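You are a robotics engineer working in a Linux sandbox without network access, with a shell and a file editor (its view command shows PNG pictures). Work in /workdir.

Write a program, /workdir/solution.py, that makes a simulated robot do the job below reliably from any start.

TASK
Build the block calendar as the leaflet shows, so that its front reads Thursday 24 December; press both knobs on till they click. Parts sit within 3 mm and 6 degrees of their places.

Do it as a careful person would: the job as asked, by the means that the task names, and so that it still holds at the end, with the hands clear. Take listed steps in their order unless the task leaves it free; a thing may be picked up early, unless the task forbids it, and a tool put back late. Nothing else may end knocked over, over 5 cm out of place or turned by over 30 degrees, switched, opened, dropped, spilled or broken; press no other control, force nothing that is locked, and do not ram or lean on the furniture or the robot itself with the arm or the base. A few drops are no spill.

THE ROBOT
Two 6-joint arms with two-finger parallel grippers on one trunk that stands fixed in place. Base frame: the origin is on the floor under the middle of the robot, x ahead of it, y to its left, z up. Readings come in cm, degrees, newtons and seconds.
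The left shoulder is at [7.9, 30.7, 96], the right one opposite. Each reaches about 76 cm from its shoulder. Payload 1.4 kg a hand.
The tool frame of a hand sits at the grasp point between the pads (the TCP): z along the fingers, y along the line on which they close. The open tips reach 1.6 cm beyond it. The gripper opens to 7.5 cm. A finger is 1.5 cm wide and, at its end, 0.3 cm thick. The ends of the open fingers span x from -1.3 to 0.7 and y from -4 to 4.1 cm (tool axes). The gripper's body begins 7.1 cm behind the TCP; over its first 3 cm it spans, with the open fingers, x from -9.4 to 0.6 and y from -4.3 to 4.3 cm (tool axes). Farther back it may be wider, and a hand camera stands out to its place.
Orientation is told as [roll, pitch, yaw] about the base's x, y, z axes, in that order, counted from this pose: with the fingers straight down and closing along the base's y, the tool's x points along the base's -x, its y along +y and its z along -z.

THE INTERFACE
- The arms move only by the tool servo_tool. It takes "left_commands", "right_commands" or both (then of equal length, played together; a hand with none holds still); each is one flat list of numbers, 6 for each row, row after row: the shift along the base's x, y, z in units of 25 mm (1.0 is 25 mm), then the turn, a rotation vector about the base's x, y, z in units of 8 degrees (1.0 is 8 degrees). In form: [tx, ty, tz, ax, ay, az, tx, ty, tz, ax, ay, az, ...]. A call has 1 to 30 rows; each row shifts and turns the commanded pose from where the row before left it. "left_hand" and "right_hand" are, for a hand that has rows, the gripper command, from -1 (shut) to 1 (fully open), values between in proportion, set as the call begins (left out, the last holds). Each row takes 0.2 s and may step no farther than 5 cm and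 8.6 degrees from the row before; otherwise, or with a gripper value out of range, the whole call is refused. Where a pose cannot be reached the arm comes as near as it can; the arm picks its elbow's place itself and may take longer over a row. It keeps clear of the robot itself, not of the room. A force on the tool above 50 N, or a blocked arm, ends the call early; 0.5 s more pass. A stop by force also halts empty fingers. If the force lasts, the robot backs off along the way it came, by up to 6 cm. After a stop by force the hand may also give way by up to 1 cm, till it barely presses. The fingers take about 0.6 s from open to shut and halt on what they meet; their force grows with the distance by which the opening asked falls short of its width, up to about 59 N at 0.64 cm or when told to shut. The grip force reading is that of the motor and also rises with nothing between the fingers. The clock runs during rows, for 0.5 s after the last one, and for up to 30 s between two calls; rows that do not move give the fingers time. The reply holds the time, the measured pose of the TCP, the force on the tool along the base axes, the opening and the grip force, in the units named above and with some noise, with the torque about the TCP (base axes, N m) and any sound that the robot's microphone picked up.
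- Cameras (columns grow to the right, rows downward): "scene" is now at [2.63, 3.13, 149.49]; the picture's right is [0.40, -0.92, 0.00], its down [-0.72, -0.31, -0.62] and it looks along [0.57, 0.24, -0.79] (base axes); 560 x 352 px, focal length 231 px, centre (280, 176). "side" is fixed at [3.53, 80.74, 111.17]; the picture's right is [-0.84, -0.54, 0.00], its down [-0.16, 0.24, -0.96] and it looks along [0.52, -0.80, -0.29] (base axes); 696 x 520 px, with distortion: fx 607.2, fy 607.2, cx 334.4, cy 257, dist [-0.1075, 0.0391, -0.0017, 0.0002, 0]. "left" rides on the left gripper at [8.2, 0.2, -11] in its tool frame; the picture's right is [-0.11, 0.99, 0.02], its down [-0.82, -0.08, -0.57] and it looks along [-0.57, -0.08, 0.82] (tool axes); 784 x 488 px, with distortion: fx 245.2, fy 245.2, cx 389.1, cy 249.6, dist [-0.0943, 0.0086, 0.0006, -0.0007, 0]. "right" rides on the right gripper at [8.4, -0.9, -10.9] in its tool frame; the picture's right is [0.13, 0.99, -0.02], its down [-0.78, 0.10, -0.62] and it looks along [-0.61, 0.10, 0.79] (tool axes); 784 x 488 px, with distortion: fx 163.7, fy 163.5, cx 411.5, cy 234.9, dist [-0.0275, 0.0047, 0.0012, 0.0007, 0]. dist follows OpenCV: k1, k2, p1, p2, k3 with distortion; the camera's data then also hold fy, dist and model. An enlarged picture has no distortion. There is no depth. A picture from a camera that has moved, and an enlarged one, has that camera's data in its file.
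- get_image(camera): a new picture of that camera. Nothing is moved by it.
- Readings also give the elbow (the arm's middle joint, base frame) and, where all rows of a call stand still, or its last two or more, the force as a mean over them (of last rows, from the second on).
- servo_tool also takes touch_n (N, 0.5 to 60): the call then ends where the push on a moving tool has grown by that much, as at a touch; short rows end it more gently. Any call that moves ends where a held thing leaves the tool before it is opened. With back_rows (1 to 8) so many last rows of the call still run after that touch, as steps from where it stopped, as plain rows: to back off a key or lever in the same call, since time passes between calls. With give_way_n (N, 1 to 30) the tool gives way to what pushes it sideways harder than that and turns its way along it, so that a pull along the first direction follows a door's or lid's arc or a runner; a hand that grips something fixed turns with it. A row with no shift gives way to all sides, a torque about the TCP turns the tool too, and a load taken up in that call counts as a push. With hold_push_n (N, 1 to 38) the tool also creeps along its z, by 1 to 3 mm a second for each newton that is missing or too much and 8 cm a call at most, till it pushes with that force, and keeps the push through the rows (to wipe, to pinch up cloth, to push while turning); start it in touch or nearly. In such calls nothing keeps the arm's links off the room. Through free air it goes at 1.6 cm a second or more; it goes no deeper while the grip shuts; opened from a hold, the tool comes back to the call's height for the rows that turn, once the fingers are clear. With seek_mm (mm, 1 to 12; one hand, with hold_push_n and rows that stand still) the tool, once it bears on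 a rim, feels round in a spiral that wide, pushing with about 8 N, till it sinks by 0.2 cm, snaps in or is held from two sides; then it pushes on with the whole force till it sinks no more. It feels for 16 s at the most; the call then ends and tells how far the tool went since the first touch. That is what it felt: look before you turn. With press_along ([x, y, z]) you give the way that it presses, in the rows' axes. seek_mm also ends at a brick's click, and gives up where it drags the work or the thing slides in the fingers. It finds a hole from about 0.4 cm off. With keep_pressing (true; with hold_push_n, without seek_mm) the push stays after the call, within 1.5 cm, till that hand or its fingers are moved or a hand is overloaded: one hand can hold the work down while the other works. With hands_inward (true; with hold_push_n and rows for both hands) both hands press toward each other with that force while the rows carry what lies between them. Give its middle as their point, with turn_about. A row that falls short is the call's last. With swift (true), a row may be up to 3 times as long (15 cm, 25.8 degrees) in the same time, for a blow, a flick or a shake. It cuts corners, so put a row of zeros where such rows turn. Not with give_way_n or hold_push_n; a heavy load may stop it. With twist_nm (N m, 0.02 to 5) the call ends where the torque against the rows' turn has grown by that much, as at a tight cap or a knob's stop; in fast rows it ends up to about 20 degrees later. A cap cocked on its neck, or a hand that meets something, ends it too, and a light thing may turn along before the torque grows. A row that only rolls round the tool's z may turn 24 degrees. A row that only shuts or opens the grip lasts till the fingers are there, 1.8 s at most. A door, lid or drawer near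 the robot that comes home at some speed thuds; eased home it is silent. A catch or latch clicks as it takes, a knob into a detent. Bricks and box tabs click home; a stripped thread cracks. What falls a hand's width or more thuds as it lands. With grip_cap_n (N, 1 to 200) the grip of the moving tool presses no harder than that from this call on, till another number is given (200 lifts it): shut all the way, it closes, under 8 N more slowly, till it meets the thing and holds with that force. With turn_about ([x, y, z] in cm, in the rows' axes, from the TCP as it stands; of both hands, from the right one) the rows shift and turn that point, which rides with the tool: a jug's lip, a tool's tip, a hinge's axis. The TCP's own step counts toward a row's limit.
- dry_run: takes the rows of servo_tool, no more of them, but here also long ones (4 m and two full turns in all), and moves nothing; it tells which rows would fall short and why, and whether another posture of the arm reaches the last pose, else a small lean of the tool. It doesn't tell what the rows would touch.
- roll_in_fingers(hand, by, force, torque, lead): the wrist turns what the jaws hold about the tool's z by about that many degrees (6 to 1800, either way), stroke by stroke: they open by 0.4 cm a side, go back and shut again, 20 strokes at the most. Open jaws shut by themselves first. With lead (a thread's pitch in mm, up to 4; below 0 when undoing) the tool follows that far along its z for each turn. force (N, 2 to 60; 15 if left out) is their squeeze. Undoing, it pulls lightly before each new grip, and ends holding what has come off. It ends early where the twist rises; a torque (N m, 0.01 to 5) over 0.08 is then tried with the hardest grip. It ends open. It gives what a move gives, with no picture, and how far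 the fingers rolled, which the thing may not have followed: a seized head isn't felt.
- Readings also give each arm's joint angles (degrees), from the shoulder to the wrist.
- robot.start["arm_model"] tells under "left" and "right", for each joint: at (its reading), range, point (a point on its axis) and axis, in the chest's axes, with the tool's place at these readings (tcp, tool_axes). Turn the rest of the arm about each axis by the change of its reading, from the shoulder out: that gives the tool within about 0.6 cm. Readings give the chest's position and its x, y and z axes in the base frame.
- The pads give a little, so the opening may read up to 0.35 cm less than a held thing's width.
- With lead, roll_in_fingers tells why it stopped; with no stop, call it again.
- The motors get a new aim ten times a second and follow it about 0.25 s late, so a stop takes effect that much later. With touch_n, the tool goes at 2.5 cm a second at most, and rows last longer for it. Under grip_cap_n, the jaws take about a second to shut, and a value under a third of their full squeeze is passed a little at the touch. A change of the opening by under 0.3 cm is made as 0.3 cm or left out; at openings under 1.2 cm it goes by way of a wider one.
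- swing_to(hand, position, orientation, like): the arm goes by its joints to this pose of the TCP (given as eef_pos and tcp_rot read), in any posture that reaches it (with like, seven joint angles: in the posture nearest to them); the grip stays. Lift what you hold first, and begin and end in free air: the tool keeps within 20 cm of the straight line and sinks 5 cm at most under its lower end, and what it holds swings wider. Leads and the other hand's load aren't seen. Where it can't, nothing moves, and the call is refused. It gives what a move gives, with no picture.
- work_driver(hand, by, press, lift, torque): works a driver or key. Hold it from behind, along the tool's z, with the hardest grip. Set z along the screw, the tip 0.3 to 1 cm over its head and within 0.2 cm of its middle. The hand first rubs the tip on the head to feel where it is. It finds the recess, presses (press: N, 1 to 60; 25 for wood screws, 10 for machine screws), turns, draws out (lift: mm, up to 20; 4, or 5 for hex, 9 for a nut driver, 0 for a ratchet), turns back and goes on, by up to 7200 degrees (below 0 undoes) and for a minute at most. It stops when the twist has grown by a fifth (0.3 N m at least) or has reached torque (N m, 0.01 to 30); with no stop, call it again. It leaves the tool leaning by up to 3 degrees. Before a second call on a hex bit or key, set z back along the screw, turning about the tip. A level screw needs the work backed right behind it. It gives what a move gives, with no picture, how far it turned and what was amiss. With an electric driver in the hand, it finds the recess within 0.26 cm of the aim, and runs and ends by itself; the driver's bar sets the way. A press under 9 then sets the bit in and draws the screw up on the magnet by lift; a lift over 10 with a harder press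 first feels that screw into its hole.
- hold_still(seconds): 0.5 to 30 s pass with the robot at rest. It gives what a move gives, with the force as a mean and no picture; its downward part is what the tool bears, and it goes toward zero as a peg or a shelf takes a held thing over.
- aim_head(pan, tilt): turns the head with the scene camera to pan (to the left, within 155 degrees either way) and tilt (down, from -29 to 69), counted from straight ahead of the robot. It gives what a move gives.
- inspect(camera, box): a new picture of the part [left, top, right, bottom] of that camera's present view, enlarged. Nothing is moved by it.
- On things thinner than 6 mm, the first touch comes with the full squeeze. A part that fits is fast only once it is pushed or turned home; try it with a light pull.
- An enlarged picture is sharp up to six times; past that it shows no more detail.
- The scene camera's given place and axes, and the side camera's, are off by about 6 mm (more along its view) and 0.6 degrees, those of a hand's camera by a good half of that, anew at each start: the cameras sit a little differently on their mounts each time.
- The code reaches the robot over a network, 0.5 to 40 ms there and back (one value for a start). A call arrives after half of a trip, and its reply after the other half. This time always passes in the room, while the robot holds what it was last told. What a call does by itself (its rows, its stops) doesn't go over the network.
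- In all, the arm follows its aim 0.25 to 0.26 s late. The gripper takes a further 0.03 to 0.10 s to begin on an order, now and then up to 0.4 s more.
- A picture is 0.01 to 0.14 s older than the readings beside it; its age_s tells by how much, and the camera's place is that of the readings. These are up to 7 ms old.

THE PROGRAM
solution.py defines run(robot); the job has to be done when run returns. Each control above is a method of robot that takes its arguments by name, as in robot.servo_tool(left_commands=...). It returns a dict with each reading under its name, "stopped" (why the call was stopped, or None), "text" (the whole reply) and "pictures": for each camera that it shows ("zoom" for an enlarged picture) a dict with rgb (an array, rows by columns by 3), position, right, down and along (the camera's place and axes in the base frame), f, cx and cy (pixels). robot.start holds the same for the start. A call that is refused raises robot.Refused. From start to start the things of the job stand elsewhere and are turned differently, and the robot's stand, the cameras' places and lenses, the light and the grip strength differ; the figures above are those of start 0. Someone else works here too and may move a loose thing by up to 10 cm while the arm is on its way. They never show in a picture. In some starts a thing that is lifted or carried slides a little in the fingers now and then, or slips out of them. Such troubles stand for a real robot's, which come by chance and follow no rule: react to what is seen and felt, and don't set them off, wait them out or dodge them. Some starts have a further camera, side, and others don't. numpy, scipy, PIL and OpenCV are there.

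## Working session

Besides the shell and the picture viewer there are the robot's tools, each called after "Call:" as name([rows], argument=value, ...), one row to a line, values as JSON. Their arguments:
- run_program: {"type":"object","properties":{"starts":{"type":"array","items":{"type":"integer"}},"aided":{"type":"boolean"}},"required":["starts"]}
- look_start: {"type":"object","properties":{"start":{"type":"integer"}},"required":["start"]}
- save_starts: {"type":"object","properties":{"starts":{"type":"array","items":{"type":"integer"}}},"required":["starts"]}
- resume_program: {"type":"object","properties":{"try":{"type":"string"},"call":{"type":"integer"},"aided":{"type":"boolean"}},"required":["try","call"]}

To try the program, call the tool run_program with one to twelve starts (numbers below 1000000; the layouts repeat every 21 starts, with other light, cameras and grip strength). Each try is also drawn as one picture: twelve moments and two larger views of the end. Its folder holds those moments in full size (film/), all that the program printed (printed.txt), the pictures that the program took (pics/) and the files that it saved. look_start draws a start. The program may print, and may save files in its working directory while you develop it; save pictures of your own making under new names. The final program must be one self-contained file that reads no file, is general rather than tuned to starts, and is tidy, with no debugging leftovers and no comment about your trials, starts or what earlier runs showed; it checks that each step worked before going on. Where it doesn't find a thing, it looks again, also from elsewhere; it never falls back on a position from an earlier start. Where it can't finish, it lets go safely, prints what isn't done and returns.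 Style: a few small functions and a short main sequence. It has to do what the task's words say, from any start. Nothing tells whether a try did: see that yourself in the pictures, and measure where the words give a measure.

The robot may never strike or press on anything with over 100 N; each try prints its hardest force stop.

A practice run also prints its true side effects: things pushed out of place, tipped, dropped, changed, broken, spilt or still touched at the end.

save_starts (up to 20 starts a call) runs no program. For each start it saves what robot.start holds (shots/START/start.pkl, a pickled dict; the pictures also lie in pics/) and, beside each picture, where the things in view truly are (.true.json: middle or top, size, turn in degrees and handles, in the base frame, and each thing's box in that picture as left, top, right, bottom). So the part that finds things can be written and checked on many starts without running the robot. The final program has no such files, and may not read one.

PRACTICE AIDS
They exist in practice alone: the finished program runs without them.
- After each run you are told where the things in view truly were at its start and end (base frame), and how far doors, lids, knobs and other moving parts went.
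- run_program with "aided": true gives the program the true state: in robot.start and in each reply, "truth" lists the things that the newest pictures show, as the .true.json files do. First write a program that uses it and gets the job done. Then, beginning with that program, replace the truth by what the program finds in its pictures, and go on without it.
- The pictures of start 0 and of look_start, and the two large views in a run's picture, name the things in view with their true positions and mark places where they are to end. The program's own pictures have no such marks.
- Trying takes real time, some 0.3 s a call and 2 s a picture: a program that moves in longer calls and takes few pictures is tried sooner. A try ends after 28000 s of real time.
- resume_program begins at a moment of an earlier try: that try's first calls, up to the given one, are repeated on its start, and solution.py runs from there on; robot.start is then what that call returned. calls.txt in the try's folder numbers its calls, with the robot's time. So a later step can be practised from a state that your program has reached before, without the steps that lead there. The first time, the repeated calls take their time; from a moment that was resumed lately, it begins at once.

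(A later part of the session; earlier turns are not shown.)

```bash
cd /workdir && cat src/e_fit.py src/f_state.py src/g_arm.py
```

```text
# ---------------------------------------------------------------- fitting a shape to a picture

DIRECTIONS = 12


def camera_pose(picture):
    axes = np.stack([picture[key] for key in ("right", "down", "along")], 1)
    return pose(picture["position"], Rotation.from_matrix(axes).as_rotvec())


def sample(image, pixels):
    """The image at pixel places of any array shape."""
    flat = np.float32(pixels).reshape(len(pixels), -1, 2)
    values = cv2.remap(image, flat, None, cv2.INTER_LINEAR, borderMode=cv2.BORDER_REPLICATE)
    return values.reshape(pixels.shape[:-1] + image.shape[2:])


class View:
    """An enlarged picture, which has no distortion, with its edges."""

    def __init__(self, picture):
        self.rgb, self.f = picture["rgb"], picture["f"]
        self.centre = np.array([picture["cx"], picture["cy"]]) - 0.5
        self.size = np.array(self.rgb.shape[1::-1])
        self.smooth = cv2.GaussianBlur(np.float32(self.rgb), (0, 0), 0.8)

    def pixels(self, points):
        return self.f * points[..., :2] / np.maximum(points[..., 2:], 0.1) + self.centre

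    def shows(self, points, border=4):
        pixels = self.pixels(points)
        return ((pixels > border) & (pixels < self.size - 1 - border)).all(-1)

    def edge_distance(self):
        """For each direction, how many pixels away the nearest edge across that direction is."""
        image = cv2.GaussianBlur(np.sqrt(self.smooth + 10), (0, 0), 1.0)
        dx, dy = (np.int16(100 * cv2.Sobel(image, cv2.CV_32F, *order)) for order in ((1, 0), (0, 1)))
        strength = np.hypot(dx, dy)
        grain = float(np.median(strength[::4, ::4].max(-1)))
        rows, columns = np.nonzero(cv2.Canny(dx, dy, max(2 * grain, 30), max(3 * grain, 50), L2gradient=True))
        at = rows, columns, strength[rows, columns].argmax(-1)
        direction = np.arctan2(dy[at], dx[at]) / np.pi
        maps = []
        for k in range(DIRECTIONS):
            near = np.abs((direction - k / DIRECTIONS + 0.5) % 1 - 0.5) < 1.1 / DIRECTIONS
            blank = np.ones(self.rgb.shape[:2], np.uint8)
            blank[rows[near], columns[near]] = 0
            maps.append(cv2.distanceTransform(blank, cv2.DIST_L2, 3))
        return np.array(maps)


class Outline:
    """The lines of a shape that a view should show, at pose T in the camera's axes and in the shape's units."""

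    def __init__(self, view, shape, T, hidden):
        self.view, self.T = view, T
        lines = shape.lines(inv(T)[:3, 3])
        points = apply(T, lines[0])
        shown = view.shows(points) & ~hidden(points)
        self.share = shown.mean()
        self.points, self.tangents, self.weights = (column[shown] for column in lines)
        self.votes = self.weights / np.sqrt((np.abs(self.tangents @ self.tangents.T) > 0.9) @ self.weights + 5)
        self.few = np.random.default_rng(0).permutation(len(self.points))[:140]

    def project(self, T):
        """Pixel places, the directions across the lines, and how the places move with the pose."""
        points = apply(T, self.points)
        pixels = self.view.pixels(points)
        along = unit(self.view.pixels(apply(T, self.points + 0.01 * self.tangents)) - pixels)
        rates = (self.view.pixels(apply(moved(T, 1e-4 * np.eye(6)), self.points)) - pixels) / 1e-4
        return pixels, along[:, ::-1] * (1, -1), rates

    def misfit(self, pixels, reach):
        """How far a few of the points, at these pixel places, are from edges of their direction (0 to 1)."""
        ends = self.view.pixels(apply(self.T, np.stack([self.points, self.points + 0.01 * self.tangents])[:, self.few]))
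        layer = np.round(-np.arctan2(*(ends[1] - ends[0]).T) / np.pi * DIRECTIONS).astype(int) % DIRECTIONS
        at = np.clip(pixels + 0.5, 0, self.view.size - 1).astype(np.int32)
        away = self.view.edge_distance[layer, at[..., 1], at[..., 0]]
        return np.minimum(away / reach, 1) @ self.votes[self.few] / self.votes[self.few].sum()

    def search(self, spread, count):
        """Poses within the spread (a covariance) at which the lines lie near edges of their direction."""
        chance = np.random.default_rng(0)
        pixels, _, rates = self.project(self.T)
        root = np.linalg.cholesky(spread).T
        rates = np.float32(root @ rates[:, self.few].reshape(6, -1))
        sizes, axes = np.linalg.eigh(rates @ rates.T / len(self.few))
        sizes = np.sqrt(np.maximum(sizes, 1e-6))
        steps = np.vstack([np.zeros(6), 1.3 * chance.normal(size=(3000, 6))])
        for reach in np.geomspace(max(sizes.max() / 3, 3), 2.5, 2 + int(np.log2(1 + sizes.max() / 4))):
            cost = self.misfit(pixels[self.few] + (steps @ rates).reshape(len(steps), -1, 2), reach)
            ranked, best = steps[np.argsort(cost + 0.002 * dot(steps, steps))[:600]], []
            while len(ranked) and len(best) < 24:
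                best.append(ranked[0])
                ranked = ranked[norm((ranked - ranked[0]) @ axes * sizes) > 0.6 * reach]
            stray = chance.normal(size=(70, len(best), 6)) * np.minimum(0.35 * reach / sizes, 0.7) @ axes.T
            steps = np.vstack([best, (best + stray).reshape(-1, 6)])
        return moved(self.T, np.array(best[:count]) @ root)

    def offsets(self, pixels, across, reach):
        """How far across each line the best edge lies, and how clear it is (0 to 1)."""
        steps = np.arange(-reach - 1.5, reach + 1.6, 0.5)
        along = across[:, ::-1] * (1, -1)
        line = pixels[:, None] + steps[:, None] * across[:, None]
        colours = np.mean([sample(self.view.smooth, line + k * along[:, None]) for k in (-3, -1.5, 0, 1.5, 3)], 0)
        slope = norm(colours[:, 2:] - colours[:, :-2]) / np.sqrt(colours.mean((1, 2)) + 10)[:, None]
        before, here, after = slope[:, :-2], slope[:, 1:-1], slope[:, 2:]
        peaks = np.where((here >= before) & (here > after), here, 0)
        best = np.arange(len(pixels)), (np.sqrt(peaks) * np.exp(-(steps[2:-2] / reach) ** 2)).argmax(1)
        bend = np.minimum(before[best] - 2 * here[best] + after[best], -1e-6)
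        fraction = np.clip((before[best] - after[best]) / (2 * bend), -0.5, 0.5)
        return steps[2:-2][best[1]] + 0.5 * fraction, np.clip((peaks[best] - 0.08) / 0.25, 0, 1)

    def refine(self, T, prior, spread, reaches):
        """Draws the pose onto the edges. Gives it with the edges' information on it, their pull and the match."""
        stiffness = inv(spread)
        for reach in reaches:
            pixels, across, rates = self.project(T)
            offsets, clear = self.offsets(pixels, across, reach)
            rates, step = dot(rates, across).T, np.zeros(6)
            for _ in range(3):
                weights = 0.3 * self.weights ** 2 * clear / (1 + ((offsets - rates @ step) / (0.4 * reach)) ** 2) ** 2
                information = rates.T @ (weights[:, None] * rates)
                step = np.linalg.solve(information + stiffness, rates.T @ (weights * offsets) + stiffness @ gap(T, prior))
            T = moved(T, step)
        left = offsets - rates @ step
        hits = np.minimum(2 * clear, 1) * np.exp(-(left / 1.5) ** 2)
        return Fit(np.average(hits, weights=self.votes), T, information, rates.T @ (weights * left), self.share)


Fit = collections.namedtuple("Fit", "match T information pull share")


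def fit_shape(view, shape, prior, spread, hidden):
    """The best pose of the shape near the prior one, or None if too little of it is in view."""
    outline = Outline(view, shape, prior, hidden)
    if len(outline.points) < 15:
        return None
    fits = [outline.refine(prior, prior, spread, (5, 3, 2.5))]
    if fits[0].match < 0.85:
        fits += [outline.refine(T, prior, spread, (5, 3, 2.5)) for T in outline.search(spread, 4)]
    best = max(fits, key=lambda fit: fit.match)
    outline = Outline(view, shape, best.T, hidden)
    return outline.refine(best.T, prior, spread, (4, 3, 2, 2)) if len(outline.points) >= 15 else None


def read_print(view, lettering, T, hidden):
    """How well the faces in view agree with the print, for each turn that leaves the block's outline as it is."""
    scores = np.zeros(len(lettering.turns))
    for points, normal, inks in zip(lettering.points, lettering.normals, np.swapaxes(lettering.inks, 0, 1)):
        facing = dot(unit(inv(T)[:3, 3] - points.mean((0, 1))), normal)
        if facing > 0.2:
            points = apply(T, points)
            shown = view.shows(points) & ~hidden(points.reshape(-1, 3)).reshape(points.shape[:2])
            if shown.mean() > 0.3:
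                seen = strokes(np.log(sample(view.smooth, view.pixels(points)).min(-1) + 30))
                agreement = np.corrcoef(seen[shown], inks[:, shown] + 1e-6 * seen[shown])[0, 1:]
                scores += shown.mean() * min(2 * facing, 1) * np.nan_to_num(agreement)
    return scores
# ---------------------------------------------------------------- what is known of the robot and the parts

class Trouble(Exception):
    """A step has not worked; the caller looks afresh and tries again."""


def scatter(shift, turn):
    """Standard deviations of a pose, from cm and degrees."""
    return np.append(np.broadcast_to(shift, 3), rad(np.broadcast_to(turn, 3)))


class Belief:
    """A Kalman filter over all that is uncertain: the arms' errors, the cameras, the table and the parts."""

    def __init__(self):
        self.x, self.spread = np.zeros(0), np.zeros((0, 0))

    def add(self, deviations, values=0.0):
        slot = slice(len(self.x), len(self.x) + len(deviations))
        self.x = np.append(self.x, np.broadcast_to(values, len(deviations)))
        self.spread = np.pad(self.spread, (0, len(deviations)))
        self.loosen(slot, deviations)
        return slot

    def loosen(self, slot, deviations):
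        self.spread[slot, slot] += np.diag(np.square(deviations))

    def rewrite(self, slot, rates, values):
        """Gives the slot new values that depend on the old state by these rates."""
        change = np.eye(len(self.x))
        change[slot], self.x[slot] = rates, values
        self.spread = change @ self.spread @ change.T

    def linear(self, place):
        """The pose that a function of the state gives, and its rates of change."""
        poses = place(self.x + 1e-5 * np.eye(len(self.x) + 1, len(self.x), -1))
        return poses[0], gap(poses[0], poses[1:]).T / 1e-5

    def weigh(self, rates, information, pull):
        """What a measured pose would change: the state, its spread, and how surprising that is."""
        shared = self.spread @ rates.T
        gain = inv(np.eye(6) + information @ rates @ shared)
        step = shared @ gain @ pull
        return step, shared @ gain @ information @ shared.T, gain @ pull @ rates @ step

    def learn(self, rates, information, pull):
        step, shrink, _ = self.weigh(rates, information, pull)
        self.x, self.spread = self.x + step, self.spread - (shrink + shrink.T) / 2


class Part:
    """One part. It rides on a hand, on the plinth or on nothing; T is None while its place is unknown."""

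    def __init__(self, belief, kind):
        self.belief, self.kind, self.shape = belief, kind, kind.shape
        self.slot = belief.add(np.zeros(6))
        self.bulk = belief.add([0.05 / self.shape.size.max()])
        self.T = self.carrier = self.home = None
        self.propped = False        # whether it has come to lie on something other than the table

    def place(self, x):
        T = moved(self.T, x[..., self.slot])
        return T if self.carrier is None else self.carrier.place(x) @ T

    @property
    def pose(self):
        return self.place(self.belief.x)

    def put(self, carrier, place, deviations):
        """From now on it rides on the carrier, at about this place (a function of the state)."""
        T, rates = self.belief.linear(place if carrier is None else lambda x: inv(carrier.place(x)) @ place(x))
        self.T, self.carrier, self.propped = T, carrier, False
        self.belief.rewrite(self.slot, rates, 0)
        self.belief.loosen(self.slot, deviations)

    def upset(self):
        """How far it may have moved unnoticed."""
        if isinstance(self.carrier, Arm):
            return scatter((0.35, 0.05, 0.35), (1.5, 7, 1.5))
        return scatter(0.15, 3) if self.carrier else scatter((0.3, 0.3, 0), (0, 0, 4))


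class Head:
    """The scene camera."""

    name = "scene"

    def __init__(self, belief, picture):
        self.lens, self.T = picture, camera_pose(picture)
        self.slot = belief.add(scatter(0.6, 0.6))

    def camera(self, x):
        return moved(self.T, x[..., self.slot])


# ---------------------------------------------------------------- an arm

PARKED = rad([-80, -30, 95, 84, 90, 0])
PLAY = rad([0.15, 0.12, 0.15, 0.35, 0.35, 0.3])
FRICTION = rad([0.27, 0.8, 0.48, 0.45, 0.45, 0.37])
STIFFNESS = np.repeat([7000, 1350], 3)      # N cm to the radian
SQUEEZE = 30                                # the grip's force, in N, except for pressing
TOUCH = 3.0                                 # an upward force, in N, that friction does not feign


def friction(turns):
    """How far each joint trails its aim after turning by so much."""
    return FRICTION * np.tanh(turns / rad(0.15))


class Arm:
    """Moves one arm, and knows its hand's true pose from the readings and the believed errors."""

    def __init__(self, robot, belief, name):
        self.robot, self.belief, self.name = robot, belief, name
        self.chain = Chain(robot.start["arm_model"][name], robot.start["chest position"])
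        self.zeros = belief.add(rad([0.6, 0.7, 1.2, 2, 1.5, 2.5]))
        self.play = belief.add(PLAY)
        self.sag = belief.add(rad([1, 0.5, 0.4, 0.4]))
        self.stand = belief.add(scatter((0.9, 0.6, 0.3), (0.4, 1, 0.3)))
        self.bracket = belief.add(scatter(0.45, 0.35))
        self.q, self.held, self.snaps = self.chain.rest, None, 0
        self.note(robot.start)
        self.lens = robot.start["pictures"][name]
        self.mount = inv(self.read) @ camera_pose(self.lens)
        self.aim = self.q

    def note(self, reply):
        """Takes in the readings. The joints' play is forgotten as they travel."""
        turn = Rotation.from_euler("xyz", reply[f"{self.name}_tcp_rot"], degrees=True).as_rotvec()
        self.read = pose(reply[f"{self.name}_eef_pos"], turn) @ pose(turn=np.pi * Y)
        self.opening = reply[f"{self.name}_grip_width"]
        self.force = np.array(reply.get(f"{self.name}_mean force", reply[f"{self.name}_ft_force"]))
        before, self.q = self.q, self.chain.inverse(self.read)[0]
        kept = np.exp(-norm(self.q - before) / rad(40))
        self.belief.rewrite(self.play, kept * np.eye(len(self.belief.x))[self.play], kept * self.belief.x[self.play])
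        self.belief.loosen(self.play, PLAY * np.sqrt(1 - kept ** 2))

    def place(self, x, q=None):
        q = self.q if q is None else q
        links = self.chain.links(q)
        overhang = np.cross(Z, (links[-1] @ self.chain.tool)[:3, 2])
        load = np.array([overhang @ links[j][:3, :3] @ self.chain.axes[j] for j in (3, 4)])
        q = q + x[..., self.zeros] + x[..., self.play]
        q[..., 3:5] += x[..., self.sag][..., :2] * load + x[..., self.sag][..., 2:] * np.tanh(6 * load)
        return self.footing(x) @ self.chain.forward(q)

    def footing(self, x):
        foot = pose(self.chain.points[0])
        return moved(foot, x[..., self.stand]) @ inv(foot)

    @property
    def pose(self):
        return self.place(self.belief.x)

    def camera(self, x):
        return self.place(x) @ moved(self.mount, x[..., self.bracket])

    def solve(self, T):
        """Rough joint readings for many poses of the hand, and the room that the joints have left."""
        return self.chain.inverse(inv(self.footing(self.belief.x)) @ T, self.belief.x[self.zeros])

    def joints(self, T):
        """The joint readings at which the hand truly has this pose."""
        aim = T
        for _ in range(4):
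            q, room = self.solve(aim)
            aim = moved(aim, gap(self.place(self.belief.x, q), T))
        if room < 0:
            raise Trouble(f"the {self.name} arm does not reach")
        return q

    def send(self, aims, **options):
        """Commands these joint angles, one for each row."""
        poses = self.chain.forward(np.vstack([self.aim, aims]))
        rows = gap(poses[:-1], poses[1:]) / np.repeat([2.5, rad(8)], 3)
        pieces = 1 + np.maximum(norm(rows[:, :3]) / 1.95, norm(rows[:, 3:]) / 1.05).astype(int)
        rows = np.repeat(rows / pieces[:, None], pieces, 0)
        for first in range(0, len(rows), 30):
            options[f"{self.name}_commands"] = rows[first:first + 30].ravel().tolist()
            reply = self.robot.servo_tool(**options)
            self.note(reply)
            self.snaps += "snap" in reply["text"] or "click" in reply["text"]
            if reply["stopped"] or "out of reach" in reply["text"]:
                self.aim = self.q
                raise Trouble(reply["stopped"] or f"the {self.name} arm does not reach")
        self.aim = aims[-1]

    def follow(self, postures, push=0.0):
        """Goes through the postures, with each joint's aim ahead of them by what its friction takes."""
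        path = np.vstack([self.q, postures])
        earlier = path[np.maximum(np.arange(len(postures)) - 3, 0)]
        self.send(path[1:] + friction(path[1:] - earlier) + push * self.give())
        return self.q - earlier[-1]

    def give(self):
        """How far each joint's aim has to be ahead for the hand to bear down with 1 N."""
        levers = gap(self.chain.forward(self.q + 1e-4 * np.eye(6)), self.chain.forward(self.q))[:, 2] / 1e-4
        return levers / STIFFNESS

    def retune(self, turned):
        """After a move in free air, each joint that turned trails its aim by just its friction."""
        trust = np.clip(np.abs(turned) / rad(1.3), 0.15, 1)
        lead = trust * friction(turned) + (1 - trust) * (self.aim - self.q)
        self.aim = self.q + np.clip(lead, -1.2 * FRICTION, 1.2 * FRICTION)

    def grip(self, opening):
        self.send([self.q] * 2, grip_cap_n=SQUEEZE, **{f"{self.name}_hand": float(np.clip(opening / 3.75 - 1, -1, 1))})

    def sweep(self, postures):
        """Goes through the postures by even turns of the joints."""
        path = []
        for a, b in zip([self.q, *postures], postures):
            poses = self.chain.forward(np.linspace(a, b, 21))
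            steps = gap(poses[:-1], poses[1:])
            count = int(20 * max(norm(steps[:, :3]).max() / 3, norm(steps[:, 3:]).max() / rad(6))) + 1
            path += list(np.linspace(a, b, count + 1)[1:])
        self.retune(self.follow(path))

    def line(self, T, pace=1.0, push=0.0):
        """Goes straight to the pose, by at most so many cm a row and bearing down with so many N."""
        step = gap(self.read, self.chain.forward(self.joints(T)))
        count = int(max(norm(step[:3]) / pace, norm(step[3:]) / rad(5))) + 1
        path = moved(self.read, np.outer(np.arange(1, count + 1) / count, step))
        return self.follow(self.chain.inverse(path)[0], push)

    def glide(self, T, within=0.4, pace=1.0):
        """Goes straight to the pose and corrects itself till it is near enough, or has come down on something."""
        aim, nearest = T, np.inf
        for _ in range(7):
            turned = self.line(aim, pace)
            miss = gap(self.pose, T)
            aim, nearest = moved(self.pose, 0.75 * miss), min(nearest, norm(miss[:3]))
            if self.force[2] > 1.5 * TOUCH and miss[2] < 0.2:
                self.send([self.q])
                break
            self.retune(turned)
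            if norm(miss * (1, 1, 0.6, 3, 3, 3)) < within:
                break
        if nearest > within + 0.6:
            raise Trouble(f"something is in the {self.name} hand's way")

    def lower(self, way):
        """Sinks along the way, which gives a pose for each height, till the hand bears on something. Gives that height."""
        bottom = way(0)[2, 3]
        stalls, height = 0, self.pose[2, 3] - bottom
        while stalls < (2 if self.force[2] > TOUCH else 4) and height > -0.8:
            turned = self.line(way(height - 0.4 - 0.2 * stalls))
            sunk = height - (self.pose[2, 3] - bottom)
            stalls, height = stalls + 1 if sunk < 0.12 else 0, height - sunk
            if not stalls and self.force[2] < TOUCH:
                self.retune(turned)
        self.send([self.q])
        return height

    def press(self, done):
        """Pushes straight down, harder and harder up to 40 N, till that has done its work."""
        start, give = self.q, self.give()
        for push in range(4, 58, 3):
            if done() or self.force[2] > 38:
                break
            self.send([start + push * give] * 3, grip_cap_n=200)
        self.send(np.linspace(self.aim, start, 6))

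    def balls(self, q, opening):
        """Middles and radii of balls over the hand and the forearm, with more to spare away from the fingertips."""
        links, points = self.chain.links(q), self.chain.points
        middles, radii = hand_balls(opening)
        radii = radii + 0.06 * norm(middles - (0, 0, 1.6) - middles * Y)
        forearm = apply(links[2], np.linspace(points[2], points[3], 5))
        return (np.concatenate([apply(links[-1] @ self.chain.tool, middles), forearm], -2),
                np.append(radii, np.full(5, 6.5)))
```

```bash
cd /workdir && cat src/h_bench.py src/i_survey.py
```

```text
# ---------------------------------------------------------------- the bench: looking at things

CORNER, CELL, GRID = np.array([0.0, -84.0]), 0.4, (230, 420)     # the map of the table
TALLEST = 30        # no thing on the table is taken to be higher
MATCH = 0.55        # the share of its lines that must show for a part to count as seen again
SURE_MATCH = 0.73   # and for it to count as found
LEGIBLE = 0.5       # how well a print must agree to count as read


class Bench:
    """The robot, the table and the parts."""

    def __init__(self, robot):
        self.robot, self.belief = robot, Belief()
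        self.sizes = self.belief.add([1.5, 0.05], [robot.start["chest position"][2] - 22, 0.98])
        self.arms = [Arm(robot, self.belief, name) for name in ("left", "right")]
        robot.aim_head(pan=0, tilt=58)
        robot.hold_still(seconds=0.5)
        self.head = Head(self.belief, robot.get_image(camera="scene")["pictures"]["scene"])
        self.parts = [Part(self.belief, kind) for kind in kit() for _ in kind.homes or [None]]
        self.plinth, self.things = self.parts[0], [*self.parts, Part(self.belief, holder())]
        self.clutter, self.bare = np.zeros(GRID), np.zeros(GRID, bool)
        self.memories, self.setbacks = [], 0
        for arm in self.arms:
            self.look_at_fingers(arm)
        self.remember()

    @property
    def table(self):
        return self.belief.x[self.sizes][0]

    @property
    def scale(self):
        return self.belief.x[self.sizes][1]

    def whim(self, shape):
        """Costs by chance, so that a plan that keeps failing is not chosen for ever."""
        return max(self.setbacks - 1, 0) * np.random.default_rng(self.setbacks).exponential(2, shape)

    def known(self):
        return [part for part in self.things if part.T is not None
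                and (part.carrier is not self.plinth or self.plinth.T is not None)]

    def built(self):
        return [part for part in self.known() if self.plinth in (part, part.carrier)]

    def sized(self, T):
        """The map from a shape's nominal cm to the room, for a part at this pose."""
        return T @ np.diag([self.scale] * 3 + [1])

    def corners(self, part, T=None):
        return apply(self.sized(part.pose if T is None else T), part.shape.corners)

    def grounded(self, part, T):
        """The pose raised or lowered till the part touches the table."""
        return pose((self.table - self.corners(part, T)[..., 2].min(-1))[..., None] * Z) @ T

    def rest(self, part, T):
        """Notes that the part lies on the table the way that this pose is turned."""
        up = unit(T[2, :3] * (np.abs(T[2, :3]) > 0.2))
        height = -(part.shape.corners @ up).min()
        now, rates = self.belief.linear(lambda x: pose(-(x[..., self.sizes] @ (1, height))[..., None] * Z) @ part.place(x))
        tilt = rad(4 if part.kind.symmetry > 2 else 0.1)
        information = np.diag([0, 0, 0.01 ** -2, tilt ** -2, tilt ** -2, 0])
        miss = np.append(-now[:3, 3], np.cross(now[:3, :3] @ up, Z))
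        self.belief.learn(rates, information, information @ miss)

    def suppose(self, eye, part, T, propped):
        """Takes the part to lie about where the eye would see this pose: flat on the table, unless it is propped."""
        seen = inv(eye.camera(self.belief.x)) @ T
        part.put(None, lambda x: eye.camera(x) @ seen, scatter(0.3 + part.shape.size.max() / 30, (10, 10, 8)))
        part.home, part.propped = None, propped
        ray = (T[:3, 3] - eye.camera(self.belief.x)[:3, 3]) * (0.03 if propped else 1)
        self.belief.spread[part.slot, part.slot][:3, :3] += np.outer(ray, ray)
        if not propped:
            self.rest(part, T)

    def remember(self):
        """Keeps what is now known of the table, the arms and the cameras."""
        rig = slice(self.plinth.slot.start)
        self.memories.append((self.belief.x[rig].copy(), self.belief.spread[rig, rig].copy()))

    def doubt(self):
        """Goes back to what was last kept, since a wrong sighting may have spoilt what has been learnt since."""
        belief, count = self.belief, self.plinth.slot.start
        seen = {part: inv(self.head.camera(belief.x)) @ part.pose for part in self.known() if part.carrier is None}
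        belief.x[:count], spread = self.memories.pop() if len(self.memories) > 1 else self.memories[0]
        belief.spread = block_diag(spread, belief.spread[count:, count:])
        for part, T in seen.items():
            self.suppose(self.head, part, self.head.camera(belief.x) @ T, part.propped)

    def overlaps(self, eye, part):
        """Whether the part's middle lies in another part, or its twin in the same line of sight."""
        middle = part.pose[:3, 3]
        sight = unit(middle - eye.camera(self.belief.x)[:3, 3])
        return any(other.shape.distance(apply(inv(self.sized(other.pose)), middle[None]))[0] < (-0.6 if part.propped else 0.2)
                   or other.kind is part.kind and norm(np.cross(other.pose[:3, 3] - middle, sight)) < 0.8
                   for other in self.known() if other is not part)

    def snap(self, eye, points, finest=50):
        """An enlarged picture of these points, with at most so many pixels to the cm."""
        lens, points = eye.lens, apply(inv(eye.camera(self.belief.x)), points)
        size = np.array(lens["rgb"].shape[1::-1])
        matrix = np.array([[lens["f"], 0, lens["cx"]], [0, lens.get("fy", lens["f"]), lens["cy"]], [0, 0, 1]])
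        rays = np.clip(points / np.maximum(points[:, 2:], 1), -1.5, 1.5)
        pixels = cv2.projectPoints(rays, np.zeros(3), np.zeros(3), matrix, np.array(lens.get("dist", [0] * 5), float))[0]
        low, high = pixels[:, 0].min(0), pixels[:, 0].max(0)
        zoom = min(*(size / (high - low + 1)), finest * np.median(points[:, 2]) / lens["f"])
        half = size / np.clip(zoom, 1.2, 6) / 2
        middle = np.clip((low + high) / 2, half, size - half)
        reply = self.robot.inspect(camera=eye.name, box=np.append(middle - half, middle + half).tolist())
        return View(reply["pictures"]["zoom"])

    def screen(self, eye, part):
        """A test of which points, given in the camera's axes and nominal cm, other things hide."""
        camera = self.sized(eye.camera(self.belief.x))
        covers = [(self.sized(other.pose), other.shape.solids, 0.0) for other in self.known() if other is not part]
        covers += [(arm.pose, hand_solids(arm.opening), 0.08) for arm in self.arms]
        covers = [(inv(T) @ camera, solids, margin) for T, solids, margin in covers]
        return lambda points: np.any([solid.hides(apply(T, points), T[:3, 3], margin)
                                      for T, solids, margin in covers for solid in solids], axis=0)

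    def sighting(self, eye, part):
        """The part's pose in the camera's axes and nominal cm, with its rates."""
        def place(x):
            T = inv(eye.camera(x)) @ part.place(x)
            T[..., :3, 3] /= x[..., self.sizes][..., 1:] + x[..., part.bulk]
            return T
        return self.belief.linear(place)

    def fit(self, eye, view, part):
        """The part's best pose in the view near where it is thought to be, or None if it is out of sight."""
        prior, rates = self.sighting(eye, part)
        upset = rates[:, part.slot] * part.upset()
        spread = rates @ self.belief.spread @ rates.T + upset @ upset.T + np.diag(scatter(0.05, 0.3) ** 2)
        fit = fit_shape(view, part.shape, prior, spread, self.screen(eye, part))
        return fit if fit and fit.share > 0.15 else None

    def measure(self, eye, view, part):
        """Learns from the view where the part is and which faces it shows. Tells whether it was there."""
        fit, (prior, rates) = self.fit(eye, view, part), self.sighting(eye, part)
        if fit is None:
            return False
        across = np.cross(unit(prior[:3, 3]), np.vstack([gap(prior, fit.T), rates.T])[:, :3])
        leeway = norm(across[0]) + np.sqrt(np.trace(across[1:].T @ self.belief.spread @ across[1:]))
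        if fit.match < np.interp(leeway, (0.4, 1, 4), (MATCH, SURE_MATCH, SURE_MATCH + 0.1)):
            return False
        evidence = weigh_fit(fit, prior, view, part.shape)
        if self.belief.weigh(rates, *evidence)[2] > 20:
            self.belief.loosen(part.slot, part.upset())
        if self.belief.weigh(rates, *evidence)[2] > 60:
            return False
        self.belief.learn(rates, *evidence)
        if part.shape.lettering and part.carrier not in self.arms:
            scores = read_print(view, part.shape.lettering, fit.T, self.screen(eye, part))
            if scores.max() > max(scores[0] + 0.2, LEGIBLE):
                part.T = part.T @ part.shape.lettering.turns[scores.argmax()]
        return True

    def look(self, eye, parts, border=1.5):
        """Takes one picture of the parts and measures them. Gives those that it found."""
        if eye in self.arms:
            self.belief.loosen(eye.play, 0.3 * PLAY)
        points = np.concatenate([self.corners(part) for part in parts])
        view = self.snap(eye, np.concatenate([points + border * way for way in (X, Y, Z, -X, -Y, -Z)]))
        for part in parts:
            if part.carrier is not self.plinth:
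                self.belief.loosen(part.slot, 0.04 * part.upset())
        return [part for part in sorted(parts, key=lambda part: -part.shape.size.max()) if self.measure(eye, view, part)]

    def look_at_fingers(self, arm):
        """Learns how the hand's camera sits from where it sees the fingertips."""
        solids = hand_solids(arm.opening)
        tips = Shape(rounded=solids[:2])
        view = self.snap(arm, apply(arm.pose, 1.4 * tips.corners))
        prior, rates = self.belief.linear(lambda x: inv(arm.camera(x)) @ arm.place(x))
        fit = fit_shape(view, tips, prior, np.diag(scatter(0.5, 0.35) ** 2), lambda p: apply(inv(prior), p)[:, 2] < -0.6)
        if fit is not None and fit.match > MATCH:
            self.belief.learn(rates, *weigh_fit(fit, prior, view, tips))

    def heights(self, without=()):
        """The map of how high things stand on the table."""
        heights = self.clutter.copy()
        for part in self.known():
            if part not in without and part.carrier not in self.arms:
                for solid in part.shape.solids:
                    corners = apply(self.sized(part.pose), solid.corners)
                    heights = np.maximum(heights, footprint(corners) * (corners[:, 2].max() - self.table))
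        chest = footprint(box((0, 15.8), 92, 0.1).corners)
        return np.maximum(heights, chest * (self.arms[0].chain.points[1, 2] - 6.5 - self.table))


def place_of(cells):
    return CORNER + (cells + 0.5) * CELL


def footprint(points):
    cells = cv2.convexHull(np.int32(((points[:, :2] - CORNER) / CELL - 0.5)[:, ::-1] * 16))
    return cv2.fillConvexPoly(np.zeros(GRID, np.uint8), cells, 1, shift=4)


def weigh_fit(fit, prior, view, shape):
    """A fit's information and pull on the prior pose, less for what blur and a rough model can feign."""
    blur = 0.4 * norm(fit.T[:3, 3]) / view.f + (0.02 if shape.size.max() < 3 else 0.004 + 0.1 * shape.bevel)
    depth = np.append(fit.T[:3, 3], (0, 0, 0)) * 2 * blur / shape.size.max()
    floor = np.diag(np.repeat([blur, 3 * blur / shape.size.max()], 3) ** 2) + np.outer(depth, depth)
    soften = inv(np.eye(6) + fit.information @ floor)
    return soften @ fit.information, soften @ (fit.information @ gap(prior, fit.T) + fit.pull)


class Space:
    """How far places above the table are from the things on it."""

    def __init__(self, bench, without=()):
        self.table, heights = bench.table, bench.heights(without)
        flat = np.array([cv2.distanceTransform(np.uint8(heights <= level * CELL), cv2.DIST_L2, 5) for level in range(100)])
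        flat = np.minimum(flat, 30) ** 2
        squares = flat.copy()
        for up in range(1, 30):
            np.minimum(squares[up:], flat[:-up] + up ** 2, out=squares[up:])
        self.field = (np.sqrt(squares) - 0.5) * CELL

    def distance(self, points):
        cells = ((points - np.append(CORNER, self.table)) / CELL).astype(np.int32)
        x, y, z = (np.clip(cells[..., k], 0, count - 1) for k, count in enumerate((*GRID, len(self.field))))
        return self.field[z, x, y]

    def clearance(self, arm, q, opening):
        middles, radii = arm.balls(q, opening)
        return (self.distance(middles) - radii).min(-1)


# ---------------------------------------------------------------- mapping the table and finding the parts

OPPONENTS = np.float32([(1, 0, 0), (-1, -1, 1), (0, 1, 0)])     # from red, green, blue to redder, bluer, brighter


def likeness(colours, kind):
    return np.exp(-norm((colours - kind.colour) / (0.2 + abs(kind.colour[0]) / 3, 0.45, 0.8)) ** 2)


def area(x, y):
    """The cells of the map within these ranges."""
    return footprint(box(x, y, 1).corners) > 0


def mosaic(bench, eye, tiles):
    """The logarithms of the colours and the strength of the edges on the table's plane, two pixels to a cell."""
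    image = np.zeros((2 * GRID[0], 2 * GRID[1], 4), np.float32)
    for tile in tiles:
        points = np.insert(tile.corners[::2, :2], 2, bench.table, 1)
        view = bench.snap(eye, points, 8)
        logs = np.log(view.smooth + 8)
        edges = np.hypot(*np.gradient(logs - cv2.GaussianBlur(logs, (0, 0), 1.5), axis=(0, 1))).mean(-1)
        pixels = view.pixels(apply(inv(eye.camera(bench.belief.x)), points))
        warp = cv2.getPerspectiveTransform(np.float32(pixels), np.float32(2 * (points[:, 1::-1] - CORNER[::-1]) / CELL - 0.5))
        cv2.warpPerspective(np.dstack([logs, cv2.GaussianBlur(edges, (0, 0), 0.8)]), warp, image.shape[1::-1],
                            image, borderMode=cv2.BORDER_TRANSPARENT)
    return image


class TopView:
    """The table as a camera shows it, on the cells of the map. Most of the seed's cells have to be bare table."""

    def __init__(self, bench, eye, tiles, seed):
        self.bench, self.eye = bench, eye.camera(bench.belief.x)[:3, 3]
        image = mosaic(bench, eye, tiles)
        seed = seed.repeat(2, 0).repeat(2, 1) & image.any(-1)
        if not seed.any():
            raise Trouble("the table is out of sight")
        usual = np.median(image[seed], 0)
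        colours = (image - usual)[..., :3] @ OPPONENTS
        like = (norm(cv2.medianBlur(colours, 5)[..., :2]) < 0.065) & (colours[..., 2] > -0.9)
        even = like & (image[..., 3] < 0.002 + 2.2 * usual[3])
        labels = ndimage.label(ndimage.binary_opening(even, np.ones((11, 11))))[0]
        table = labels == 1 + np.bincount(labels[seed], minlength=2)[1:].argmax()
        table = ndimage.binary_dilation(table, None, 20, ndimage.binary_opening(even, np.ones((3, 3))))
        self.colours, self.bare = colours[::2, ::2], ndimage.binary_dilation(table, np.ones((3, 3)), 2, like)[::2, ::2]
        if not self.bare.any():
            raise Trouble("the table does not show")
        self.top = ndimage.binary_erosion(footprint(place_of(np.argwhere(self.bare))), iterations=2)

    def covered(self):
        """The cells that show a known part."""
        hidden = np.zeros(GRID, np.uint8)
        for part in self.bench.known():
            for solid in part.shape.solids:
                rays = apply(self.bench.sized(part.pose), solid.corners) - self.eye
                hidden |= footprint(self.eye + rays * (self.bench.table - self.eye[2]) / rays[:, 2:])
        return hidden

    def strange(self, margin):
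        """The cells that show neither the bare table nor a known part."""
        return self.top & ~self.bare & ~ndimage.binary_dilation(self.covered(), iterations=margin)

    def candidates(self, kind):
        """Places amid bare table where a patch of the kind's colour shows."""
        strange, size = self.strange(2), kind.shape.size.max()
        around = cv2.blur(np.float32(self.top & ~strange), (int((size + 8) / CELL),) * 2)
        return patches(self.bench, self.eye, kind, strange * likeness(self.colours, kind), around - 0.9 / size)

    def perches(self, kind):
        """Places on or beside the known parts where a patch of the kind's colour shows."""
        bench, points = self.bench, []
        beside = ndimage.binary_dilation(self.covered(), iterations=12) & ~self.bare
        heights = ndimage.uniform_filter(np.minimum(bench.heights(), 9) * (bench.clutter == 0), 5)
        for point in patches(bench, self.eye, kind, beside * likeness(self.colours, kind), 1):
            ray = point + np.outer(np.linspace(0, 0.14, 21), self.eye - point)
            cells = np.clip(((ray[:, :2] - CORNER) / CELL).astype(int), 0, np.subtract(GRID, 1))
            points.append(ray[ray[:, 2] - point[2] <= heights[tuple(cells.T)]][-1])
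        return points

    def large(self, margin):
        """Where other things of some size show, and where they may stand out over the table's edge."""
        standing = ndimage.binary_opening(self.strange(margin), np.ones((3, 3)))
        things = ndimage.label(standing)[0]
        areas = np.bincount(things.ravel(), standing.ravel())[things] * CELL ** 2
        large = ndimage.binary_dilation(areas > 20 + 40 * self.bench.setbacks, None, margin)
        return large | ndimage.binary_dilation(large, iterations=20) & ~self.top

    def columns(self):
        """How high small things can be: as high as a column can rise with no bare table showing behind it."""
        standing, heights = ndimage.binary_opening(self.strange(3), np.ones((3, 3))), np.zeros(GRID)
        foot = tuple(((self.eye[:2] - CORNER) / CELL)[::-1])
        for height in range(1, TALLEST):
            heights[standing] = height
            warp = cv2.getRotationMatrix2D(foot, 0, 1 - height / (self.eye[2] - self.bench.table))
            standing &= cv2.warpAffine(np.uint8(self.bare), warp, GRID[::-1]) == 0
        return heights


def overview(bench):
    tiles = [box((x - 17, x + 17), (y - 17, y + 17), 1) for x in (66, 35) for y in (-54, 54, -18, 18)]
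    return TopView(bench, bench.head, tiles, area((30, 66), 60))


def map_clutter(bench, top):
    """How high other things may be; large ones count as tall. The parked hands see what the shoulders hide."""
    large = top.large(3)
    heights = np.where(large, TALLEST, top.columns())
    for arm, side in zip(bench.arms, (1, -1)):
        flank = side * 36, side * 84
        heights[area((0, 22), (side * 48, side * 84))] = TALLEST
        clear, seed = area((0, 31), flank) & (heights == TALLEST), top.bare & area((0, 50), (side * 44, side * 84))
        if seed.sum() * CELL ** 2 > 60:
            with contextlib.suppress(Trouble):
                clear &= ~TopView(bench, arm, [box((-20, 50), (side * 25, side * 84), 1)], seed).large(8)
        heights[clear] = 0
    return heights


def patches(bench, eye, kind, like, trust):
    """Where parts of this kind would lie to give these patches on the map, the likeliest first."""
    merit = cv2.GaussianBlur(like, (0, 0), kind.shape.size.max() / 4 / CELL)
    merit *= (merit == ndimage.maximum_filter(merit, 7)) * trust
    cells = np.argwhere(merit > 0.01)
    points = np.insert(place_of(cells[np.argsort(-merit[tuple(cells.T)])[:6]]), 2, bench.table, 1)
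    return points + (eye - points) * kind.shape.size[2] / 2 / (eye[2] - bench.table)


def lying_poses(bench, part, point):
    """The poses, unlike in their looks, in which the part can lie on the table at this point."""
    rests = np.array([*part.kind.rests, *(pose(turn=rad(turn)) for turn in part.kind.tumbles)])
    poses = bench.grounded(part, pose(point) @ (spins(24) @ rests[:, None]).reshape(-1, 4, 4))
    features = np.concatenate([part.shape.corners, part.shape.marks[:, 0] * Z])
    unlike = {frozenset(map(tuple, (apply(T, features) + 0.001).round(1))): T for T in poses[::-1]}
    return list(unlike.values())


def propped_poses(bench, part, point):
    """The poses in which the part may have come to lie on other things, with its middle at this point."""
    tilts = pose(point, rad(25) * np.array([0 * X, *circle(6)]))
    return [tilt @ pose(-T[:3, 3]) @ T for T in lying_poses(bench, part, point) for tilt in tilts]


def likeliest(bench, eye, view, shape, poses, shifts, count):
    """Of all the poses with all the shifts, those at which the shape's lines lie nearest to the view's edges."""
    camera, ranking = inv(eye.camera(bench.belief.x)), []
    for T in poses:
        seen = camera @ T
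        seen[:3, 3] /= bench.scale
        outline = Outline(view, shape, seen, lambda points: np.zeros(len(points), bool))
        if outline.share > 0.5:
            points = apply(seen, outline.points[outline.few]) + (shifts @ camera[:3, :3].T / bench.scale)[:, None]
            costs = outline.misfit(view.pixels(points), (0.2 + shape.size.max() / 30) * view.f / seen[2, 3])
            ranking.append((costs.min(), pose(shifts[costs.argmin()]) @ T))
    return [T for _, T in sorted(ranking, key=lambda entry: entry[0])[:count]]


def against_table(view, colours):
    """Colours compared with that of the table, which fills most of the view."""
    return np.log((colours + 8) / (np.percentile(view.smooth[::6, ::6], 65, (0, 1)) + 8)) @ OPPONENTS


def colour_seen(view, shape, T, hidden):
    corners = shape.solids[0].corners
    inside = apply(T, np.random.default_rng(0).dirichlet(np.full(len(corners), 3 / len(corners)), 600) @ corners)
    inside = inside[np.argsort(hidden(inside), kind="stable")[:120]]
    return against_table(view, np.median(sample(view.smooth, view.pixels(inside)), 0))


def lattice(reach):
    return np.array(list(itertools.product(*[np.arange(-reach, reach + 0.1, 0.25)] * 2, [0])))


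def convincing(bench, eye, view, part, fit):
    """Whether the lines, the colour and the print all speak for the part."""
    lettering, hidden = part.shape.lettering, bench.screen(eye, part)
    return (fit.share > 0.3 and fit.match > SURE_MATCH and not bench.overlaps(eye, part)
            and likeness(colour_seen(view, part.shape, fit.T, hidden), part.kind) > 0.08
            and (not lettering or read_print(view, lettering, fit.T, hidden).max() > LEGIBLE))


def recognise(bench, eye, part, points, reach=3.0, propped=False):
    """Looks for the part near each of the points, lying in any way. Tells whether it was found."""
    finds, count = [], 16 if propped else 5 if eye is bench.head else 10
    for point in points:
        view = bench.snap(eye, point + box(*[part.shape.size.max() + 2 * reach] * 2, 4).corners)
        poses = (propped_poses if propped else lying_poses)(bench, part, point)
        for T in likeliest(bench, eye, view, part.shape, poses, lattice(reach), count):
            bench.suppose(eye, part, T, propped)
            fit = bench.fit(eye, view, part)
            if fit and convincing(bench, eye, view, part, fit):
                lines = part.shape.lines(inv(fit.T)[:3, 3])[2].sum() * fit.share
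                finds.append((fit.match * lines ** 0.3, fit.match, T, view))
        if any(find[1] > 0.88 for find in finds):
            break
    if finds:
        _, _, T, view = max(finds, key=lambda find: find[0])
        bench.suppose(eye, part, T, propped)
    if not finds or not bench.measure(eye, view, part):
        part.T = None
    return part.T is not None


def hidden_candidates(bench, arm, kind, bare):
    """Places that the scene camera does not see bare and where the hand's camera sees the kind's colour."""
    camera = arm.camera(bench.belief.x)
    view = bench.snap(arm, apply(camera, box(30, 20, (12, 13)).corners))
    points = apply(inv(camera), np.insert(place_of(np.moveaxis(np.indices(GRID), 0, -1)), 2, bench.table, -1))
    like = likeness(against_table(view, sample(view.smooth, view.pixels(points))), kind)
    return patches(bench, camera[:3, 3], kind, like * (view.shows(points) & ~bare & (norm(points) < 45)), 0.2)


def find_in_hand(bench, arm):
    """Measures how the held part sits, even if it has slid or turned between the pads. Tells whether it was seen."""
    part = arm.held
    if bench.look(arm, [part]):
        return True
    view = bench.snap(arm, part.pose[:3, 3] + box(*[part.shape.size.max() + 3] * 3).corners)
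    poses = moved(part.pose, np.outer(rad(np.arange(-42, 43, 6)), np.append((0, 0, 0), arm.pose[:3, 1])))
    for T in likeliest(bench, arm, view, part.shape, poses, lattice(2) @ arm.pose[:3, [0, 2, 1]].T, 3):
        before, part.T = part.T, moved(inv(arm.pose) @ T, -bench.belief.x[part.slot])
        bench.belief.loosen(part.slot, part.upset())
        if bench.measure(arm, view, part):
            return True
        part.T = before
    return False
```

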